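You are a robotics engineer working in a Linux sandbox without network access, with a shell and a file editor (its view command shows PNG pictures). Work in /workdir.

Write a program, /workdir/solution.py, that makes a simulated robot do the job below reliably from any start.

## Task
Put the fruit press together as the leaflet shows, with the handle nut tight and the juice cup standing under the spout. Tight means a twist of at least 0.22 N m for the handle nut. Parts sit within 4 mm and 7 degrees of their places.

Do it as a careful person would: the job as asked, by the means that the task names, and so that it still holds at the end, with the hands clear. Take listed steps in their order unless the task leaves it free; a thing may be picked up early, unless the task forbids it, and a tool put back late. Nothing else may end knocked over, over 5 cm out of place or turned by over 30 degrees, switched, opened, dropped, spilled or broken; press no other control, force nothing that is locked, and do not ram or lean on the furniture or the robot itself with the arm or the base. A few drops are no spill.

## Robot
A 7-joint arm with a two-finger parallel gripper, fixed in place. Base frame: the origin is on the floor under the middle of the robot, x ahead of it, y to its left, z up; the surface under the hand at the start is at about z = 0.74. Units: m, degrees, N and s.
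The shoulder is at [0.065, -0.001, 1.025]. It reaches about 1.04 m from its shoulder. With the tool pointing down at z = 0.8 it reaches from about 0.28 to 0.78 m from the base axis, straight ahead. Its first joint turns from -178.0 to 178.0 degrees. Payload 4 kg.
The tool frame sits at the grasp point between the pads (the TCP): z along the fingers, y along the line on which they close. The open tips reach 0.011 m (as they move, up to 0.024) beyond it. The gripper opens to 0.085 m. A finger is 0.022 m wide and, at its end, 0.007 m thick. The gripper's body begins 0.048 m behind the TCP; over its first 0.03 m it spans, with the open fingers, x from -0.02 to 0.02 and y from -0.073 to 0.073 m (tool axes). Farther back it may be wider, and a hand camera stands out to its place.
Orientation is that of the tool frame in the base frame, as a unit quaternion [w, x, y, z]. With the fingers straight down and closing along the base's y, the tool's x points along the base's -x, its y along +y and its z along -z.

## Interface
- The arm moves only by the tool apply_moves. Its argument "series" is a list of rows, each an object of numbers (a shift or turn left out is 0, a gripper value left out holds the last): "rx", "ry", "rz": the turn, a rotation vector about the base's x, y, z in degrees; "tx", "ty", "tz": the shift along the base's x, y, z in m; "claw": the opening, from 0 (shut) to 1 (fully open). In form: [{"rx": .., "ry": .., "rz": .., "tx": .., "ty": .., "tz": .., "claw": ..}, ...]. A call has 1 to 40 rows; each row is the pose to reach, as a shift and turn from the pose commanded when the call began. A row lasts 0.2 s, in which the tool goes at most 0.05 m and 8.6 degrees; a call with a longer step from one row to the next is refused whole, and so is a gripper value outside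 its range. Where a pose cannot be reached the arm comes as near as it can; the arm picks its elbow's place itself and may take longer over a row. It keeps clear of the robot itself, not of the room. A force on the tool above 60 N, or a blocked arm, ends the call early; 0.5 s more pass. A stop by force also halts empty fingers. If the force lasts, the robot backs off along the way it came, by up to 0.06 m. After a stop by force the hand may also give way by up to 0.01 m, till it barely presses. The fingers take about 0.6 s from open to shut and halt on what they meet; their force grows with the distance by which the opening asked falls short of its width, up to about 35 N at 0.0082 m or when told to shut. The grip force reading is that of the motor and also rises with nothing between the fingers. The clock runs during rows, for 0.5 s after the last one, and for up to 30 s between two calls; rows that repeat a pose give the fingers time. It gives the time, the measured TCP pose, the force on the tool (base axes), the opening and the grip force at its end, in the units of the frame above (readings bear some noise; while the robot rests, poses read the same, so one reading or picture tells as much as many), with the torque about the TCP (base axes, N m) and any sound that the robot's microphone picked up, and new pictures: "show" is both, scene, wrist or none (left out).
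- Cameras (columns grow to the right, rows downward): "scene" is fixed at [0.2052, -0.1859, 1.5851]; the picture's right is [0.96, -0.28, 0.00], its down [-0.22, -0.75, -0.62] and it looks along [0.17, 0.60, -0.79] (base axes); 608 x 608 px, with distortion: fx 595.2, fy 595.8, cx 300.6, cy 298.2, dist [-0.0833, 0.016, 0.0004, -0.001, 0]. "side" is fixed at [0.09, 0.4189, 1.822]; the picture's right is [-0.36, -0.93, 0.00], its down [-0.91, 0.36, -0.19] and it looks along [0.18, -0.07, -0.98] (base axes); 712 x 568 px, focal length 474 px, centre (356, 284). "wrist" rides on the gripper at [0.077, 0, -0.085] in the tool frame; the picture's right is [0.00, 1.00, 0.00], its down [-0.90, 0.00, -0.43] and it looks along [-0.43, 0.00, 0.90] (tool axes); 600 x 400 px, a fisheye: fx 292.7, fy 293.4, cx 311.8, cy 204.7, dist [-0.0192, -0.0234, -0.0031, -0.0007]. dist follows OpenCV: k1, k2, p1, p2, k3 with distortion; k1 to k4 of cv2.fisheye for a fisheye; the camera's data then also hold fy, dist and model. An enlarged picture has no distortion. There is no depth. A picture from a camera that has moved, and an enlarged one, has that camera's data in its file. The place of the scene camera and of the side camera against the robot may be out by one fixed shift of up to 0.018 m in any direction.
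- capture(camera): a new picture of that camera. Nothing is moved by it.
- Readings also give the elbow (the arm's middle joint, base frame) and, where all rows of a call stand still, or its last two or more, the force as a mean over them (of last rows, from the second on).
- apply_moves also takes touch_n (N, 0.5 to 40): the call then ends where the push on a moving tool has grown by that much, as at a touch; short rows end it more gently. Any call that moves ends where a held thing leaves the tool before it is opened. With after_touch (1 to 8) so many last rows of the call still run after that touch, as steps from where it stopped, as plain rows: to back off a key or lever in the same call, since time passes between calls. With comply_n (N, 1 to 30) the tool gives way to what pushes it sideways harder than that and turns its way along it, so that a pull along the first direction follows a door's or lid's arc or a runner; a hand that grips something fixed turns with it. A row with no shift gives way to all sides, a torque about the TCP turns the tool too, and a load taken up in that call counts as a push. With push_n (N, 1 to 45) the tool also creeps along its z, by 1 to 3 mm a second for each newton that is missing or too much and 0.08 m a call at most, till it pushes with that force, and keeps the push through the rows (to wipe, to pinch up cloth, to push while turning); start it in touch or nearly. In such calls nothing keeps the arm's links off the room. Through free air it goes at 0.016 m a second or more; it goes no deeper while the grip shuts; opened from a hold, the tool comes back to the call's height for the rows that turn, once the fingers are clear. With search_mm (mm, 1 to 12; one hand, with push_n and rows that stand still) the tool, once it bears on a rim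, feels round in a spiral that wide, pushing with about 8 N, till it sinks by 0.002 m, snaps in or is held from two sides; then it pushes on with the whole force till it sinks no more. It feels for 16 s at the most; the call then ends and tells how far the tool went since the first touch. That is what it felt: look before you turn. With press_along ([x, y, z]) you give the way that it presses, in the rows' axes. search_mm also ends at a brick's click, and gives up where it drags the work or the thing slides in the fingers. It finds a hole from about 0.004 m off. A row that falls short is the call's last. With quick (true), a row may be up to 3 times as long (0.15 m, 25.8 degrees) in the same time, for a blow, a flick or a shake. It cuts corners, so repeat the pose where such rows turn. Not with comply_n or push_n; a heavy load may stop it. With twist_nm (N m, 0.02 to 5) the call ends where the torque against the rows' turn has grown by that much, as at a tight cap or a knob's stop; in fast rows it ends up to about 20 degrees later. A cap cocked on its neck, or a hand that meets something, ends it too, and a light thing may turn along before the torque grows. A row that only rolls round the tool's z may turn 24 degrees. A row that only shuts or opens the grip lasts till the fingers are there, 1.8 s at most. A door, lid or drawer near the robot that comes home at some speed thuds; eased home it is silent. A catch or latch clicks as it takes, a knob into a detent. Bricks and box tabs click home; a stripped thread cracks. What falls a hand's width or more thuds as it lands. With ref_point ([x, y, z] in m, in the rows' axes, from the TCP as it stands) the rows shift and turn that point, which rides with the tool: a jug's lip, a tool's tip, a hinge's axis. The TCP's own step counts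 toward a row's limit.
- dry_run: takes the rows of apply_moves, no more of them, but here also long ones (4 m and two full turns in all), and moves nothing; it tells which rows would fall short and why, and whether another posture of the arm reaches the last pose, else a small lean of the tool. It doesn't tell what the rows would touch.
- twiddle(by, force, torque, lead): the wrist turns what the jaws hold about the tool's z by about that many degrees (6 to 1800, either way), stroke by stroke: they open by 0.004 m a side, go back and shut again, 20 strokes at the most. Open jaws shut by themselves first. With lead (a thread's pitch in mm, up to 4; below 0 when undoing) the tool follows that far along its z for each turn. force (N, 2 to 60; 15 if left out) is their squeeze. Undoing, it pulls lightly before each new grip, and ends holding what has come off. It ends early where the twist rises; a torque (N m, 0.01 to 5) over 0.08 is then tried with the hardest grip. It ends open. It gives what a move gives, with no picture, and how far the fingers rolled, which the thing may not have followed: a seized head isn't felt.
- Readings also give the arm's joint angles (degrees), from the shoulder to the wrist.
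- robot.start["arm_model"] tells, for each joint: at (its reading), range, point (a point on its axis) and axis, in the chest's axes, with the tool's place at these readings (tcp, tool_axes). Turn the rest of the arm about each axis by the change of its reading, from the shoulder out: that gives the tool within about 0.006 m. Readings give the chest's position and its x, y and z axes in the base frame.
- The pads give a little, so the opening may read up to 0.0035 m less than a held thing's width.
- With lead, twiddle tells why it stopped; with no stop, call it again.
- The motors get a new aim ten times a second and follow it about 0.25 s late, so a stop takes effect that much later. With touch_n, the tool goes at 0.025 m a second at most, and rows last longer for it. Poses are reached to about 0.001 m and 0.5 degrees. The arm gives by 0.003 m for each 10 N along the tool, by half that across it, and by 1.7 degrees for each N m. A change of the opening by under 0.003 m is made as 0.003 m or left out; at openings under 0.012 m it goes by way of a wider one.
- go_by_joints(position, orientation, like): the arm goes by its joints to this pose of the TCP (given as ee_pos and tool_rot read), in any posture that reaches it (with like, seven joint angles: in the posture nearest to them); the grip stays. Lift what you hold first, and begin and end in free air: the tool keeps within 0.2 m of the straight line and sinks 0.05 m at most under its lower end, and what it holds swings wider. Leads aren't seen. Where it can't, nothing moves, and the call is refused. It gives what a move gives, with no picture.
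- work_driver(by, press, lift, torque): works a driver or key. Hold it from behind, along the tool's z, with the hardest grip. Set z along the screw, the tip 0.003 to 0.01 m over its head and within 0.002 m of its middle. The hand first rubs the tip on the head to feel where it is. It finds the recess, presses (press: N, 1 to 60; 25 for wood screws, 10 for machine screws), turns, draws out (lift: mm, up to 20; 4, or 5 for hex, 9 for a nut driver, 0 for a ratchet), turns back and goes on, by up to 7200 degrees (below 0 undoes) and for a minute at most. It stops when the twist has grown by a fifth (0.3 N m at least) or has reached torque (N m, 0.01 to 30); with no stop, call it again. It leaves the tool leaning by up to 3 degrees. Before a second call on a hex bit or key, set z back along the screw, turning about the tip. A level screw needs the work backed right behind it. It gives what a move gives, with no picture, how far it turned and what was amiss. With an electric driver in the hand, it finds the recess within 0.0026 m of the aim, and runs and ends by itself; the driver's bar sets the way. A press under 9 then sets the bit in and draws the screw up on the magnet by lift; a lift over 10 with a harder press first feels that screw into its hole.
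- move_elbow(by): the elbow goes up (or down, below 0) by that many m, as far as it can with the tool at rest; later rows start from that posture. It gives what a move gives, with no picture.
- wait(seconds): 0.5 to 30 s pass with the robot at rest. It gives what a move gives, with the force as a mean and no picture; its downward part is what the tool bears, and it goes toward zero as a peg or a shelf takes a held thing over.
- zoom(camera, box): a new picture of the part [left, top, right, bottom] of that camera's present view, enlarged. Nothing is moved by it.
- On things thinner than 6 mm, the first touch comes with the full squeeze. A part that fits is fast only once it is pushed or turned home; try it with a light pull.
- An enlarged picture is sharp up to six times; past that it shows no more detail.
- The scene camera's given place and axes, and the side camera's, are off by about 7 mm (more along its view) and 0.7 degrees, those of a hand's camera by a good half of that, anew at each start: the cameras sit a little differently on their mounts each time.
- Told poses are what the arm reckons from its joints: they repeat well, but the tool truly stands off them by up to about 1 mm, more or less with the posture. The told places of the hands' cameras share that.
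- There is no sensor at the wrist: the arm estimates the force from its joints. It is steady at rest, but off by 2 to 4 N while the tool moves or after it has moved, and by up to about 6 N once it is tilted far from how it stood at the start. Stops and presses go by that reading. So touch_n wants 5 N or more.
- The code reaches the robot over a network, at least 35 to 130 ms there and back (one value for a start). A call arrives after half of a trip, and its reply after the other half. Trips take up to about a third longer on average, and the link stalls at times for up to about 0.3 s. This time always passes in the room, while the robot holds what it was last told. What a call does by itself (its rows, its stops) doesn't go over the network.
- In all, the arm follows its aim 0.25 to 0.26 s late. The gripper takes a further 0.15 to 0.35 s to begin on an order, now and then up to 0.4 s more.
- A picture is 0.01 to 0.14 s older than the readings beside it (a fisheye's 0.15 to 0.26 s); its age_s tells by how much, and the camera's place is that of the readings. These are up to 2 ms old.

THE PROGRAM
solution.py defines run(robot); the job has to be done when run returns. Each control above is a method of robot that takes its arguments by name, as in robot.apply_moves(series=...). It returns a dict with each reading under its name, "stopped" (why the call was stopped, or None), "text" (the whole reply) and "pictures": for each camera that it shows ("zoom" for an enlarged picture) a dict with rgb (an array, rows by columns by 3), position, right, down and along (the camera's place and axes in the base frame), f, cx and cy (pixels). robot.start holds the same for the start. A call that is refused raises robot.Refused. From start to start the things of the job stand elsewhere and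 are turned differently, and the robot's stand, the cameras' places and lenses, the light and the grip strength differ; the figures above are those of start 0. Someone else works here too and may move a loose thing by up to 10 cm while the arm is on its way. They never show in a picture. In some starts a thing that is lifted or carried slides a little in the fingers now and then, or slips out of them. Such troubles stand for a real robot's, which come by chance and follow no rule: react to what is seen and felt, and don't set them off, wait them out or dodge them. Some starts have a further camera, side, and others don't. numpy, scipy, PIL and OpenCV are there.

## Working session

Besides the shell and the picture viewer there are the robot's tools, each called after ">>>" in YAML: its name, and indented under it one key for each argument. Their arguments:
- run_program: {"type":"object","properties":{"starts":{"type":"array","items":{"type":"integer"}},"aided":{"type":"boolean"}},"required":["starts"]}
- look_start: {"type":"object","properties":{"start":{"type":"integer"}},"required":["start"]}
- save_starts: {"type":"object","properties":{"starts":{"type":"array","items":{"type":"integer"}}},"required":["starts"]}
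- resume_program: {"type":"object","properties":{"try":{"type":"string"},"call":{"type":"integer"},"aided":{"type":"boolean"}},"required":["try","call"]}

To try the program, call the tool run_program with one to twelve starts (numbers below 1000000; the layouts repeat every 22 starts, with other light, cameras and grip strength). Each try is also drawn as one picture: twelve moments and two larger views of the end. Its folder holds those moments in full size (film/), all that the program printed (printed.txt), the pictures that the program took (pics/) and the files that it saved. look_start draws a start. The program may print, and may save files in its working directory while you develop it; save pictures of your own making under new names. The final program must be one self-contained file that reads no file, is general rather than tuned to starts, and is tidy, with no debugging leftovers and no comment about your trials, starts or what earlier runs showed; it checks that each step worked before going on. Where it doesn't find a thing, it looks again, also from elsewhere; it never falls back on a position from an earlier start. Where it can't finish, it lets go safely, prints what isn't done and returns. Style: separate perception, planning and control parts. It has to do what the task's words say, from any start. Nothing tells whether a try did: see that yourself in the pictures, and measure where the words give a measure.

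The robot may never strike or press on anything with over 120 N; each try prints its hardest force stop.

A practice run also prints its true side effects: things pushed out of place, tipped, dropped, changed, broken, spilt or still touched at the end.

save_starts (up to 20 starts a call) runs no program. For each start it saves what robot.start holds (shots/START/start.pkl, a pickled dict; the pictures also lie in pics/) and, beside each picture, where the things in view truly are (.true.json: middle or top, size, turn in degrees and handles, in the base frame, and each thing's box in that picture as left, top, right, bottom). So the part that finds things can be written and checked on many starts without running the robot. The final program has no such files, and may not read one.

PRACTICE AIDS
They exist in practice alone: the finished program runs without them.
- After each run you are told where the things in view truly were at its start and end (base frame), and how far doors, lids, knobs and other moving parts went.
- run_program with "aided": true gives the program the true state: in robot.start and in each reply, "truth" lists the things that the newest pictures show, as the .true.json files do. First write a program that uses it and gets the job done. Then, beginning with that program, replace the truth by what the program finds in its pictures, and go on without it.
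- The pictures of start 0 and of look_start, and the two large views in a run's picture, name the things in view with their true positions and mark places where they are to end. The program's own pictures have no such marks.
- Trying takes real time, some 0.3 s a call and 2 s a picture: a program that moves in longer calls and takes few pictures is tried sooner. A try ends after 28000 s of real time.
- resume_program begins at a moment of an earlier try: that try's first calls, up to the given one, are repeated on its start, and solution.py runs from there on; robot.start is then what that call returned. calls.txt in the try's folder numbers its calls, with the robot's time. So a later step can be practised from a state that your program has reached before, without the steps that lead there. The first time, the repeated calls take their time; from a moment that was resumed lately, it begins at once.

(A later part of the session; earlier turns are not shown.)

```bash
cd /workdir; cat src/a_geometry.py src/b_models.py
```

```text
"""Assemble the fruit press with one arm and a parallel gripper.

The file has five parts: geometry, models of the parts and of the hand, perception,
planning, and control. Lengths are in metres and angles in degrees; poses are 4 x 4
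matrices in the robot's base frame unless their name says otherwise.
"""
from contextlib import suppress
from dataclasses import dataclass, field, replace
from functools import cached_property, lru_cache
from itertools import chain, product

import cv2
import numpy as np
from scipy.spatial import ConvexHull
from scipy.spatial.distance import cdist
from scipy.spatial.transform import Rotation

MM = 0.001
UP = np.array([0.0, 0.0, 1.0])


# ======================================================================================
# Geometry
# ======================================================================================

def frame(rotation, position):
    pose = np.eye(4)
    pose[:3, :3], pose[:3, 3] = rotation, position
    return pose


def shift(x=0.0, y=0.0, z=0.0):
    return frame(np.eye(3), (x, y, z))


def turn(axis, degrees):
    vector = np.radians(degrees) * np.eye(3)["xyz".index(axis)]
    return frame(cv2.Rodrigues(vector)[0], 0.0)


def inverse(pose):
    return frame(pose[:3, :3].T, -pose[:3, :3].T @ pose[:3, 3])


def rigid(pose):
    """The pose freed of rounding errors."""
    return frame(Rotation.from_matrix(pose[:3, :3]).as_matrix(), pose[:3, 3])


def moved(pose, points):
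    return points @ pose[:3, :3].T + pose[:3, 3]


def raised(pose, height):
    return shift(z=height) @ pose


def backed_off(tool, height):
    """The tool pose drawn back along its fingers till it is so much higher."""
    return tool @ shift(z=height / tool[2, 2])


def nudged(pose, change, pivot=np.zeros(3)):
    """The pose shifted and turned (radians) along its own axes, about a point of its own."""
    rotation = cv2.Rodrigues(np.asarray(change[3:], float))[0]
    return pose @ frame(rotation, change[:3] + pivot - rotation @ pivot)


def unit(vectors):
    return vectors / (np.linalg.norm(vectors, axis=-1, keepdims=True) + 1e-12)


def wrapped(degrees, period=360.0):
    return (degrees + period / 2) % period - period / 2


def bearing(vector):
    return np.degrees(np.arctan2(vector[1], vector[0]))


def compass(degrees):
    return np.array([np.cos(np.radians(degrees)), np.sin(np.radians(degrees)), 0.0])


def angle_between(a, b):
    return np.degrees(np.arccos(np.clip(unit(a) @ unit(b), -1.0, 1.0)))


def rotation_between(a, b):
    """Rotation vector in degrees, along the base's axes, that turns pose a into pose b."""
    return Rotation.from_matrix(b[:3, :3] @ a[:3, :3].T).as_rotvec(degrees=True)


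def turn_between(a, b):
    return np.linalg.norm(rotation_between(a, b))


def distance(a, b):
    return np.linalg.norm(a[:3, 3] - b[:3, 3])


def blend(a, b, share):
    rotation = cv2.Rodrigues(np.radians(rotation_between(a, b)) * share)[0]
    return frame(rotation @ a[:3, :3], a[:3, 3] + share * (b[:3, 3] - a[:3, 3]))


def pointing_down(azimuth, slant):
    """Tool pose with the camera side toward the azimuth and the tips slanting that way."""
    return turn("z", azimuth) @ turn("x", 180.0) @ turn("y", slant)


def tilt_to(direction):
    """The smallest turn that takes straight down into the direction."""
    return swung(np.eye(4), -UP, direction, np.zeros(3))


def heading(tool):
    """The azimuth of the tool's camera side once its lean is taken out."""
    return bearing((inverse(tilt_to(tool[:3, 2])) @ tool)[:3, 0])


def levelled(pose, height):
    """The pose set upright at the given height."""
    return shift(*pose[:2, 3], height) @ turn("z", bearing(pose[:3, 0]))


def tilt(pose):
    return angle_between(pose[:3, 2], UP)


def lean(tool):
    return angle_between(tool[:3, 2], -UP)


def nearest_axis(direction):
    return np.sign(direction) * (np.arange(3) == np.abs(direction).argmax())


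def swung(pose, start, goal, pivot):
    """The pose turned about the pivot by the smallest turn that takes direction start into goal."""
    rotation = cv2.Rodrigues(unit(np.cross(start, goal)) * np.radians(angle_between(start, goal)))[0]
    return frame(rotation, pivot - rotation @ pivot) @ pose


def steps(low, high, spacing):
    return np.linspace(low, high, max(int(np.ceil((high - low) / spacing)), 1) + 1)


def straight(start, goal, stride=35 * MM, swing=7.0):
    """Poses in even steps along the straight way from start (left out) to goal."""
    count = int(max(distance(start, goal) / stride, turn_between(start, goal) / swing)) + 1
    return [blend(start, goal, (index + 1) / count) for index in range(count)]


def slab_crossing(start, way, half):
    """Interval of t in which start + t * way lies within +-half."""
    way = np.where(np.abs(way) < 1e-9, 1e-9, way)
    a, b = (-half - start) / way, (half - start) / way
    return np.minimum(a, b), np.maximum(a, b)


def circle_crossing(start, way, radius):
    """Interval of t in which start + t * way lies within the radius round the z axis."""
    a = (way[:, :2] ** 2).sum(1) + 1e-12
    b = (start[:, :2] * way[:, :2]).sum(1) / a
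    root = np.sqrt(np.maximum(b * b - ((start[:, :2] ** 2).sum(1) - radius ** 2) / a, 0.0))
    return -b - root, -b + root


@dataclass
class Box:
    pose: np.ndarray
    half: np.ndarray

    def at(self, pose):
        return Box(pose @ self.pose, self.half)

    def cuts(self, points, eye, margin):
        start = moved(inverse(self.pose), points)
        way = moved(inverse(self.pose), eye) - start
        enter, leave = slab_crossing(start, way, self.half + margin)
        return np.minimum(leave.min(1), 1.0) > np.maximum(enter.max(1), 0.0)

    @cached_property
    def corners(self):
        return self.surface(np.inf)

    def surface(self, spacing):
        grid = np.stack(np.meshgrid(*[steps(-h, h, spacing) for h in self.half]), -1).reshape(-1, 3)
        return moved(self.pose, grid[(np.abs(grid) > self.half - 1e-9).any(1)])


@dataclass
class Tube:
    pose: np.ndarray
    inner: float
    outer: float
    half: float

    def at(self, pose):
        return Tube(pose @ self.pose, self.inner, self.outer, self.half)

    def cuts(self, points, eye, margin):
        start = moved(inverse(self.pose), points)
        way = moved(inverse(self.pose), eye) - start
        low, high = slab_crossing(start[:, 2], way[:, 2], self.half + margin)
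        enter, leave = circle_crossing(start, way, self.outer + margin)
        enter = np.maximum(np.maximum(enter, low), 0.0)
        leave = np.minimum(np.minimum(leave, high), 1.0)
        hole_in, hole_out = circle_crossing(start, way, max(self.inner - margin, 0.0))
        return (leave > enter) & ((enter < hole_in) | (leave > hole_out))

    def surface(self, spacing):
        rims = {(r, z) for r in steps(self.inner, self.outer, spacing) for z in (-self.half, self.half)}
        rims |= {(r, z) for r in (self.inner, self.outer) for z in steps(-self.half, self.half, spacing)}
        points = []
        for radius, z in sorted(rims):
            angles = steps(0.0, 2 * np.pi, spacing / max(radius, spacing))[1:]
            points.append(np.c_[radius * np.cos(angles), radius * np.sin(angles), np.full(len(angles), z)])
        return moved(self.pose, np.vstack(points))


def box(x, y, z):
    """A box from its ranges in mm."""
    ranges = np.array([x, y, z], float) * MM
    return Box(shift(*ranges.mean(1)), np.abs(ranges[:, 1] - ranges[:, 0]) / 2)


def tube(inner, outer, low, high, x=0.0, y=0.0):
    """An upright tube from its measures in mm."""
    return Tube(shift(x * MM, y * MM, (low + high) / 2 * MM), inner * MM, outer * MM, (high - low) / 2 * MM)


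def rim(radius, z, count, x=0.0, y=0.0):
    """Points (columns 0-2) and tangents (columns 3-5) of a level circle given in mm."""
    angles = np.linspace(0.0, 2 * np.pi, count, endpoint=False)
    cos, sin = np.cos(angles), np.sin(angles)
    return np.c_[(x + radius * cos) * MM, (y + radius * sin) * MM, np.full(count, z * MM), -sin, cos, 0 * cos]


def line(start, end, count):
    """Points and tangents of a straight edge given in mm."""
    start, end = np.array(start, float) * MM, np.array(end, float) * MM
    shares = (np.arange(count)[:, None] + 0.7) / (count + 0.4)
    return np.c_[start + shares * (end - start), np.tile(unit(end - start), (count, 1))]


def rectangle(x, y, z, along_x, along_y):
    return np.vstack([line((x[0], side, z), (x[1], side, z), along_x) for side in y]
                     + [line((side, y[0], z), (side, y[1], z), along_y) for side in x])


def moved_edges(pose, edges):
    return np.c_[moved(pose, edges[:, :3]), edges[:, 3:] @ pose[:3, :3].T]


def rod_outline(start, end, radius, count, eye):
    """The two edges of a round rod (in mm) as seen from the eye."""
    axis = line(start, end, count)
    toward = eye - axis[:, :3]
    toward -= (toward * axis[:, 3:]).sum(1, keepdims=True) * axis[:, 3:]
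    sine = np.minimum(radius * MM / (np.linalg.norm(toward, axis=1, keepdims=True) + 1e-9), 1.0)
    ahead, aside = unit(toward) * sine, np.cross(axis[:, 3:], unit(toward)) * np.sqrt(1 - sine ** 2)
    return np.vstack([np.c_[axis[:, :3] + radius * MM * (ahead + side * aside), axis[:, 3:]] for side in (1, -1)])


def ball_outline(centre, radius, count, eye):
    centre = np.array(centre, float) * MM
    toward = unit(eye - centre)
    aside = unit(np.cross(toward, np.eye(3)[np.argmin(np.abs(toward))]))
    return moved_edges(frame(np.c_[aside, np.cross(toward, aside), toward], centre), rim(radius, 0.0, count))


# ======================================================================================
# Models of the parts (in mm, the origin under each part's middle) and of the hand
# ======================================================================================

@dataclass(eq=False)
class Shape:
    name: str
    height: float
    radius: float                               # of the room that its body takes on the table
    solids: list                                # what hides edges and what the hand must miss
    edges: list                                 # sharp edges
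    rods: list = field(default_factory=list)    # round rods and balls, whose outline depends on the view
    balls: list = field(default_factory=list)
    period: float = 0.0                         # turn after which it looks the same; 0 if it is round
    tint: str = ""                              # the colour of its top, where that tells it apart

    @cached_property
    def pivot(self):
        return self.edges[0][:, :3].mean(0)

    @property
    def middle(self):
        return UP * self.height / 2

    @cached_property
    def cloud(self):
        return np.vstack([solid.surface(4 * MM) for solid in self.solids])

    @cached_property
    def hull(self):
        return self.cloud[ConvexHull(self.cloud).vertices]

    def resting(self, rotation, level):
        """The pose so turned, with its middle over the origin and its lowest point at the level."""
        pose = rotation @ shift(*-self.middle)
        return raised(pose, level - moved(pose, self.hull)[:, 2].min())

    def outline(self, eye):
        """Edge points for a view from the eye. Edges that run toward it look short and keep fewer."""
        edges = np.vstack(self.edges + [rod_outline(*rod, eye) for rod in self.rods]
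                          + [ball_outline(*ball, eye) for ball in self.balls])
        slant = np.linalg.norm(np.cross(edges[:, 3:], unit(eye - edges[:, :3])), axis=1)
        return edges[np.diff(np.floor(np.cumsum(np.minimum(1.5 * slant, 1.0))), prepend=0.0) > 0]


PAN_FLOOR, BOARD_TOP, SPINDLE_TOP, PIN_TOP = 72 * MM, 14 * MM, 198 * MM, 92.5 * MM
CUP_MARK = np.array([0.0, -132 * MM, BOARD_TOP])
SLOT_RADIUS, SLOT_FLOOR, SLOT_COUNT = 52 * MM, 3 * MM, 10
MAT_THICKNESS = 8 * MM
HOOP_SKIRT = 14.3 * MM      # how far the hoop reaches down over the staves
THREAD_LEAD_IN = 5 * MM     # how far the nut slips over the spindle before the threads meet
THREAD_PITCH = 2 * MM

BASE = Shape(
    "press base", SPINDLE_TOP, 92 * MM,
    solids=[tube(88, 92, 72.3, 82.5), tube(0, 90, 70, 72), tube(0, 7, 72, 196), tube(0, 4, 72, 91, x=76),
            tube(0, 4, 72, 91, x=-76), box((-4.5, 4.5), (-120, -92), (62, 78)),
            box((-100, 100), (-168, 100), (10, 14))],
    edges=[rim(92, 82.3, 100), rim(88, 82.5, 60), rim(92, 72.5, 60), rim(5, 198, 16), rim(7, 196, 16),
           rim(2.5, 92.6, 8, x=76), rim(2.5, 92.6, 8, x=-76), rim(4, 91, 12, x=76), rim(4, 91, 12, x=-76),
           rim(28, 14.2, 30, y=-132), rim(31, 14.2, 30, y=-132)],
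    rods=[((0, 0, 110), (0, 0, 192), 7, 12), ((0, -95, 74), (0, -110, 72), 4.2, 6)],
    period=360.0)

RING = Shape(
    "socket ring", 16 * MM, 64 * MM,
    solids=[tube(43.5, 63.7, 0, 16), tube(4.9, 9.1, 0, 8, x=76), tube(4.9, 9.1, 0, 8, x=-76),
            box((63, 68), (-5, 5), (0, 8)), box((-68, -63), (-5, 5), (0, 8))],
    edges=[rim(63.7, 16, 70), rim(43.5, 16, 50)]
    + [rim(radius, 7.8, 16, x=x) for radius in (4.9, 9.1) for x in (76, -76)]
    + [moved_edges(turn("z", 36 * k), rectangle((46.5, 57.5), (-12.5, 12.5), 16, 4, 6)) for k in range(SLOT_COUNT)],
    period=180.0)

HOOP = Shape(
    "top hoop", 17 * MM, 63 * MM,
    solids=[tube(47.7, 62.7, 14.3, 17), tube(60, 62.7, 0, 14.3)],
    edges=[rim(62.7, 16.8, 100), rim(47.7, 16.8, 100), rim(62.7, 0.3, 50)])

DISC = Shape(
    "drain disc", 24 * MM, 42 * MM,
    solids=[tube(8, 41.6, 0, 6), tube(8, 14, 6, 24)],
    edges=[rim(41.6, 5.9, 90), rim(14, 23.9, 40), rim(8, 23.9, 30)],
    tint="grey")

PLATE = Shape(
    "pressing plate", 28 * MM, 44 * MM,
    solids=[tube(8, 44.4, 0, 13), tube(8, 17, 13, 28)],
    edges=[rim(44.4, 13, 90), rim(8, 28, 36), rim(17, 28, 36), rim(44.4, 0.3, 50)],
    tint="warm")

STAVE = Shape(
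    "stave", 75 * MM, 18 * MM,
    solids=[box((-12, 12), (-5, 5), (1.5, 73.5))],
    edges=[rectangle((-12, 12), (-5, 5), z, 12, 8) for z in (73.5, 1.5)]
    + [rectangle((-10.5, 10.5), (-3.5, 3.5), z, 6, 3) for z in (75, 0)]
    + [line((x, y, 2), (x, y, 73), 28) for x in (-12, 12) for y in (-5, 5)],
    period=180.0, tint="warm")

SPACER = Shape(
    "spacer block", 16 * MM, 23 * MM,
    solids=[tube(8, 23.5, 1, 14.8), tube(9.5, 23.5, 0, 16)],
    edges=[rim(23.5, 15.8, 80), rim(8, 14.6, 30), rim(9.5, 15.9, 24), rim(23.5, 0.3, 50), rim(8, 1.3, 20)],
    tint="warm")

WASHER = Shape(
    "washer", 8 * MM, 21 * MM,
    solids=[tube(8, 21.1, 0.5, 7.3)],
    edges=[rim(21.1, 7.4, 80), rim(7.9, 7, 30), rim(8.9, 8, 20), rim(21.1, 0.6, 50), rim(7.9, 1, 20)],
    tint="warm")

NUT = Shape(
    "handle nut", 27 * MM, 20 * MM,
    solids=[tube(0, 15.5, 0, 26.8), box((-41, 41), (-2.8, 2.8), (11.3, 17.3)),
            box((42.5, 53.5), (-5.5, 5.5), (9.3, 19.3)), box((-53.5, -42.5), (-5.5, 5.5), (9.3, 19.3))],
    edges=[rim(15.5, 26.8, 50), rim(15.5, 0.5, 30)],
    rods=[((17, 0, 14.3), (39, 0, 14.3), 4.3, 10), ((-17, 0, 14.3), (-39, 0, 14.3), 4.3, 10),
          ((0, 0, 2), (0, 0, 25), 15.5, 6)],
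    balls=[((48, 0, 14.3), 8.35, 28), ((-48, 0, 14.3), 8.35, 28)],
    period=180.0, tint="red")

CUP = Shape(
    "juice cup", 43 * MM, 26 * MM,
    solids=[tube(23, 26, 38, 42.8), tube(23, 25, 20, 38), tube(0, 24, 0, 20)],
    edges=[rim(26, 42.8, 80), rim(22.9, 42.8, 80), rim(24, 0.3, 60)],
    tint="grey")

KIT = {RING: 1, DISC: 1, STAVE: SLOT_COUNT, HOOP: 1, PLATE: 1, SPACER: 3, WASHER: 1, NUT: 1, CUP: 1}
STACK = PAN_FLOOR + np.cumsum([0.0] + [part.height for part in (DISC, PLATE, SPACER, SPACER, SPACER, WASHER)])
RACK = box((-28, 28), (-9, 9), (0, 16))                                 # the piece of the rack round one stave
LEAFLET = box((0, 4), (-210, 210), (0, 297)).at(turn("y", 30.0))        # leans back from its foot along x

OPEN_GAP = 85 * MM
PAD_HALF_WIDTH = 11 * MM
PALM_DEPTH = 48 * MM


def tip_reach(gap):
    """How far the finger tips stand beyond the TCP: the links swing forward as they close."""
    swing = 37 * MM - (OPEN_GAP - gap) / 2
    return np.sqrt((57.5 * MM) ** 2 - swing ** 2) - 33 * MM


def link(start, end, half_width):
    """A finger link between two pivots given as (y, z) in mm."""
    start, end = np.array(start) * MM, np.array(end) * MM
    pose = shift(0.0, *(start + end) / 2) @ turn("x", bearing(end - start))
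    return Box(pose, np.array([half_width * MM, np.linalg.norm(end - start) / 2 + 5 * MM, 6.5 * MM]))


@lru_cache(maxsize=None)
def hand_boxes(gap_mm):
    """The gripper, its camera and the wrist as boxes in the tool frame; the pads come first."""
    inner, tip = gap_mm / 2, tip_reach(gap_mm * MM) / MM
    closed = 1 - gap_mm * MM / OPEN_GAP
    knuckle, heel = (64 - 6 * closed ** 2, -90 + 25 * closed), (inner + 25.5, tip - 52)
    finger = [box((-11, 11), (inner, inner + 6.5), (tip - 37.5, tip)),
              box((-7.5, 7.5), (inner + 6.5, inner + 13), (tip - 40, tip - 6.5)),
              box((-14, 14), (inner + 1, inner + 27), (tip - 57, tip - 39)),
              link((12.7, -77), (inner + 7.5, tip - 45.5), 19.5), link(heel, knuckle, 14),
              link((31, -84), knuckle, 5)]
    body = [box((-15, 15), (-27, 27), (-66, -48)), box((-15, 15), (-42, 42), (-102, -66)),
            box((-38, 38), (-38, 38), (-165, -101)), box((-54, -30), (-14, 14), (-124, -83)),
            box((38, 70), (-7, 7), (-127, -102)), box((35, 79), (-48, 48), (-172, -135)),
            box((-46, 46), (-46, 46), (-355, -165)), box((66, 100), (-14, 14), (-118, -83))]
    return [side for part in finger for side in (part, part.at(turn("z", 180.0)))] + body
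```

```bash
cd /workdir; cat src/c_vision.py
```

```text
# ======================================================================================
# Perception: pictures, and fitting the models' edges to them
# ======================================================================================

def camera_pose(picture):
    axes = np.array([picture["right"], picture["down"], picture["along"]], float).T
    return frame(Rotation.from_matrix(axes).as_matrix(), picture["position"])


class View:
    """An undistorted picture with the pose of its camera and of the hand in front of it."""

    def __init__(self, picture, mount=np.eye(4), tool=None, gap=OPEN_GAP):
        self.told, self.mount, self.tool, self.gap = camera_pose(picture), mount, tool, gap
        self.focal, self.centre = picture["f"], np.array([picture["cx"], picture["cy"]], float)
        lab = cv2.cvtColor(np.asarray(picture["rgb"], np.float32) / 255, cv2.COLOR_RGB2Lab)
        self.lab = cv2.GaussianBlur(lab, (0, 0), 0.9)
        self.size = np.array(lab.shape[1::-1])
        self._fields = {}

    @property
    def pose(self):
        return self.told @ self.mount

    @property
    def eye(self):
        return self.pose[:3, 3]

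    @cached_property
    def hand(self):
        """The hand's boxes that can hide something from its own camera."""
        return [] if self.tool is None else [b.at(self.tool) for b in hand_boxes(round(self.gap / MM))[:-6]]

    def project(self, points, pose=None):
        local = moved(inverse(self.pose if pose is None else pose), points)
        return local[..., :2] / np.maximum(local[..., 2:], 1e-3) * self.focal + self.centre

    def contains(self, pixels, border=4):
        return ((pixels > border) & (pixels < self.size - 1 - border)).all(-1)

    def on_level(self, pixel, z):
        way = self.pose[:3, :3] @ np.r_[(pixel - self.centre) / self.focal, 1.0]
        return self.eye + way * (z - self.eye[2]) / way[2]

    def pixel_size(self, point):
        return moved(inverse(self.pose), point)[2] / self.focal

    def sample(self, image, pixels, method=cv2.INTER_LINEAR):
        pixels = np.asarray(pixels, np.float32)
        return cv2.remap(image, pixels[..., 0], pixels[..., 1], method)

    def edge_normals(self, edges):
        pixels = self.project(edges[..., :3])
        along = unit(self.project(edges[..., :3] + 1e-4 * edges[..., 3:]) - pixels)
        return pixels, along[..., ::-1] * [-1.0, 1.0]

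    @cached_property
    def _gradients(self):
        return [cv2.Sobel(self.lab, cv2.CV_32F, *order, ksize=3) / 8 for order in ((1, 0), (0, 1))]

    @cached_property
    def faint(self):
        """The contrast of an edge that stands just clear of the picture's grain."""
        dx, dy = self._gradients
        return max(3 * float(np.percentile(np.sqrt((dx ** 2 + dy ** 2).sum(2))[::3, ::3], 40)), 1.0)

    def edge_field(self, blur):
        """Thinned edges as cosine and sine of twice their direction, spread over blur pixels."""
        if not self._fields:
            dx, dy = self._gradients
            cos, sin = (dx * dx - dy * dy).sum(2), 2 * (dx * dy).sum(2)
            power = np.hypot(cos, sin) + 1e-9
            angle = np.arctan2(sin, cos) / 2
            grid = np.stack(np.meshgrid(*map(np.arange, self.size)), -1)
            across = np.stack([np.cos(angle), np.sin(angle)], -1)
            ridge = (power >= self.sample(power, grid + across)) & (power > self.sample(power, grid - across))
            self._fields[0] = np.stack([cos, sin], -1) * (ridge / (power + (1.5 * self.faint) ** 2))[..., None]
        if blur not in self._fields:
            self._fields[blur] = cv2.GaussianBlur(self._fields[0], (0, 0), blur) * np.float32(2.2 * blur)
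        return self._fields[blur]

    def find_edges(self, pixels, normals, reach):
        """For each pixel the offset along its normal to the likeliest edge, and that edge's weight."""
        offsets = np.arange(-reach - 1.5, reach + 1.6, 0.5)
        rays = pixels[:, None] + offsets[:, None] * normals[:, None]
        aside = (normals[:, ::-1] * [-1.0, 1.0])[:, None]
        colours = sum(self.sample(self.lab, rays + k * aside, cv2.INTER_CUBIC) for k in (-2, 0, 2)) / 3
        slope = np.linalg.norm(colours[:, 2:] - colours[:, :-2], axis=2)
        before, here, after = slope[:, :-2], slope[:, 1:-1], slope[:, 2:]
        weight = here ** 2 / (here ** 2 + self.faint ** 2) * ((here > before) & (here >= after))
        best = (weight * here ** 0.25 * np.exp(-(offsets[2:-2] / reach) ** 2)).argmax(1)
        pick = np.arange(len(pixels)), best
        bend = np.minimum(before[pick] - 2 * here[pick] + after[pick], -1e-6)
        between = np.clip(0.5 * (before[pick] - after[pick]) / bend, -0.5, 0.5)
        return offsets[2:-2][best] + 0.5 * between, weight[pick]


@dataclass
class Fit:
    pose: np.ndarray
    support: float          # share of the edges in sight that the pictures bear out
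    weakest: float = 0.0    # that share among the edges that run in the worst direction
    seen: float = 0.0       # number of edge points in sight, for each picture


def spread(level=0.0, height=0.0, tilt=0.0, yaw=0.0):
    """Standard deviations of a pose along and about its own axes, from mm and degrees."""
    return np.r_[np.array([level, level, height]) * MM, np.radians([tilt, tilt, yaw])] + 1e-6


def visible_edges(shape, pose, view, blockers):
    """The shape's edge points, in its own frame, that the view can show."""
    eye = moved(inverse(pose), view.eye)
    edges = shape.outline(eye)
    edges = edges[view.contains(view.project(moved(pose, edges[:, :3])))]
    points = moved(pose, edges[:, :3])
    hidden = np.zeros(len(edges), bool)
    for solid in shape.solids:
        hidden |= solid.cuts(edges[:, :3], eye, -0.4 * MM)
    for solid in view.hand + list(blockers):
        hidden |= solid.cuts(points, view.eye, 0.8 * MM)
    return edges[~hidden]


def agreement(view, edges, poses, blur):
    """How well the edges lie on the picture's, for each of many poses."""
    placed = np.einsum("hij,nkj->hnki", poses[:, :3, :3], edges.reshape(-1, 2, 3))
    placed[:, :, 0] += poses[:, None, :3, 3]
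    pixels, normals = view.edge_normals(placed.reshape(len(poses), -1, 6))
    found = view.sample(view.edge_field(blur), pixels)
    x, y = normals[..., 0], normals[..., 1]
    return (found[..., 0] * (x * x - y * y) + found[..., 1] * 2 * x * y).sum(1)


def search(shape, guess, views, scatter, blockers, keep):
    """The few most promising poses round a guess, by a narrowing random search."""
    random = np.random.default_rng(0)
    sights = [(view, visible_edges(shape, guess, view, blockers)) for view in views]
    sights = [(view, edges[::len(edges) // 160 + 1]) for view, edges in sights if len(edges)]
    if not sights:
        return [guess]
    stride = max(scatter[:3].max(), MM) / min(view.pixel_size(moved(guess, shape.pivot)) for view in views)
    elite = np.zeros((1, 6))
    for scale in (1.0, 0.4, 0.15, 0.06):
        changes = elite[np.arange(900) % len(elite)]
        changes[len(elite):] += random.normal(size=(900 - len(elite), 6)) * scatter * scale
        local = np.tile(np.eye(4), (len(changes), 1, 1))
        local[:, :3, :3] = Rotation.from_rotvec(changes[:, 3:]).as_matrix()
        local[:, :3, 3] = changes[:, :3] + shape.pivot - local[:, :3, :3] @ shape.pivot
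        blur = 1.5 * 2 ** int(np.clip(round(np.log2(stride * scale / 4.5)), 0, 3))
        scores = sum(agreement(view, edges, guess @ local, blur) for view, edges in sights)
        order = list(np.argsort(-scores)[:200])
        chosen = []
        while order and len(chosen) < 24:
            chosen.append(order[0])
            apart = np.linalg.norm((changes[order] - changes[order[0]]) / scatter, axis=1)
            order = [index for index, gap in zip(order, apart) if gap > max(scale, 0.25)]
        elite = changes[chosen]
    return [nudged(guess, change, shape.pivot) for change in elite[:keep]]


def match(shape, pose, view, blockers, reach):
    """The visible edge points with the picture's edges next to them: points, pixels, normals, weights."""
    edges = visible_edges(shape, pose, view, blockers)
    if not len(edges):
        return edges[:, :3], np.zeros((0, 2)), np.zeros((0, 2)), np.zeros(0)
    pixels, normals = view.edge_normals(moved_edges(pose, edges))
    offsets, weights = view.find_edges(pixels, normals, reach)
    return edges[:, :3], pixels + offsets[:, None] * normals, normals, weights


def misfit(view, matches, pose, camera=None):
    points, pixels, normals, _ = matches
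    return ((view.project(moved(pose, points), camera) - pixels) * normals).sum(1)


def settle(residuals, weights, start, scatter, tolerance):
    """Robust least squares, with a prior that keeps the unknowns near zero."""
    values = start.copy()
    # Points on one edge err together, so all of them count as a few dozen measurements.
    trust = 40.0 / max(weights.sum(), 40.0) / 0.35 ** 2
    errors = residuals(values)
    slopes = np.array([(residuals(values + step) - errors) / 1e-5 for step in 1e-5 * np.eye(len(values))]).T
    for _ in range(5):
        left = errors + slopes @ (values - start)
        weighted = slopes.T * (trust * weights / (1 + (left / tolerance) ** 2) ** 2)
        values -= np.linalg.solve(weighted @ slopes + np.diag(scatter ** -2.0), weighted @ left + values / scatter ** 2)
    return values


def assess(shape, pose, views, blockers=()):
    borne, normals = np.zeros(0), np.zeros((0, 2))
    for view in views:
        matches = match(shape, pose, view, blockers, 2.0)
        allowed = max(1.0, 0.3 * MM / view.pixel_size(moved(pose, shape.pivot)))
        borne = np.r_[borne, matches[3] * np.exp(-(misfit(view, matches, pose) / allowed) ** 2)]
        normals = np.r_[normals, matches[2]]
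    shares = np.linalg.eigvals(np.linalg.solve(normals.T @ normals + np.eye(2), normals.T * borne @ normals))
    return Fit(pose, float(borne.sum() / max(len(borne), 25)), float(shares.real.min()), len(borne) / len(views))


def polish(shape, start, guess, views, scatter, blockers):
    """Pull the edges from the start pose onto those of the pictures; the guess is the prior."""
    local = inverse(guess) @ start
    change = np.r_[moved(local, shape.pivot) - shape.pivot, Rotation.from_matrix(local[:3, :3]).as_rotvec()]
    for reach in (5.0, 3.0, 2.0):
        found = [match(shape, nudged(guess, change, shape.pivot), view, blockers, reach) for view in views]

        def residuals(values):
            pose = nudged(guess, values, shape.pivot)
            return np.concatenate([misfit(view, matches, pose) for view, matches in zip(views, found)])

        change = settle(residuals, np.concatenate([m[3] for m in found]), change, scatter, 0.6 * reach)
    return assess(shape, nudged(guess, change, shape.pivot), views, blockers)


def locate(shape, guess, views, scatter, blockers=(), tries=3):
    """The pose near the guess at which the shape's edges fit the pictures best."""
    if not shape.period:
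        scatter = np.r_[scatter[:5], 1e-6]
    starts = search(shape, guess, views, scatter, blockers, tries)
    fits = [polish(shape, start, guess, views, scatter, blockers) for start in starts]
    fit = max(fits, key=lambda fit: fit.support * fit.seen ** 0.3)
    if len(views) == 1:
        return fit
    # The arm stands a little off its readings, so the last view has the last word.
    return locate(shape, fit.pose, views[-1:], np.minimum(scatter, spread(0.7, 0.5, 0.3, 0.4)), blockers, tries=2)


def best_yaw(shape, pose, view, count=1):
    """The pose turned about its axis to where the shape agrees best with the picture."""
    edges = shape.outline(moved(inverse(pose), view.eye))
    poses = np.array([pose @ turn("z", yaw) for yaw in np.arange(0.0, shape.period, 1.5)])
    scores = agreement(view, edges, poses, 1.5)
    peaks = np.flatnonzero((scores >= np.roll(scores, 1)) & (scores >= np.roll(scores, -1)))
    return list(poses[peaks[np.argsort(-scores[peaks])[:count]]])


def calibrate(views, poses):
    """The wrist camera's true seat and the base's pose, from the base as each view alone shows it."""
    guess, values = poses[0], np.zeros(12)
    scatter = np.r_[spread(20, 20, 0.15, 5), spread(6, 6, 0.6, 0.6)]
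    mounts = [view.mount for view in views]
    for reach in (2.0, 3.0, 2.0, 2.0):
        found = [match(BASE, pose, view, (), reach) for view, pose in zip(views, poses)]

        def residuals(trial):
            pose, mount = nudged(guess, trial[:6]), nudged(np.eye(4), trial[6:])
            return np.concatenate([misfit(view, m, pose, view.told @ mount) for view, m in zip(views, found)])

        for tolerance in (30.0, 5.0, 1.5):
            values = settle(residuals, np.concatenate([m[3] for m in found]), values, scatter, tolerance)
        poses = [nudged(guess, values[:6])] * len(views)
        for view in views:
            view.mount = nudged(np.eye(4), values[6:])
    mount, support = views[0].mount, min(assess(BASE, poses[0], [view]).support for view in views)
    for view, before in zip(views, mounts):
        view.mount = before
    return mount, Fit(poses[0], support)


class TopView:
    """A picture redrawn as seen from straight above, for sliding a part's outline across it."""
    CELL, MARGIN = 1.25 * MM, 80

    def __init__(self, view, middle, radius):
        self.view, self.middle, self.count = view, middle, int(radius / self.CELL)
        line_of_cells = np.arange(-self.count - self.MARGIN, self.count + self.MARGIN + 1) * self.CELL
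        self.grid = np.stack(np.meshgrid(line_of_cells, line_of_cells), -1) + self.middle[:2]
        self._layers = {}

    @classmethod
    def whole(cls, view, level):
        middle = view.on_level(view.size / 2, level)
        return cls(view, middle, 0.7 * min(view.size[0] * view.pixel_size(middle), 0.6))

    def layer(self, z):
        if z not in self._layers:
            pixels = self.view.project(np.dstack([self.grid, np.full(self.grid.shape[:2], z)]))
            self._layers[z] = cv2.split(self.view.sample(self.view.edge_field(2.0), pixels))
        return self._layers[z]

    def scores(self, edges):
        """Mean agreement of the edges (x and y from the part's middle, z as it is) at every cell."""
        _, normals = self.view.edge_normals(edges + np.r_[self.middle[:2], 0, 0, 0, 0])
        side = 2 * self.count + 1
        total = np.zeros((side, side), np.float32)
        for point, (x, y) in zip(edges, normals):
            column, row = np.round(point[:2] / self.CELL).astype(int) + self.MARGIN
            for layer, factor in zip(self.layer(2 * round(point[2] / 2, 3)), (x * x - y * y, 2 * x * y)):
                total = cv2.scaleAdd(layer[row:row + side, column:column + side], factor, total)
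        return total / len(edges)

    def spot(self, edges, poses, count):
        """The best places for the edges when they lie in one of the given poses, shifted sideways."""
        stack = np.array([self.scores(moved_edges(pose, edges)) for pose in poses])
        best = stack.max(0)
        rows, columns = np.nonzero((best >= cv2.dilate(best, np.ones((13, 13)))) & (best > 0.12))
        order = np.argsort(-best[rows, columns])[:count]
        return [(best[r, c], shift(*self.grid[r + self.MARGIN, c + self.MARGIN]) @ poses[stack[:, r, c].argmax()])
                for r, c in zip(rows[order], columns[order])]
```

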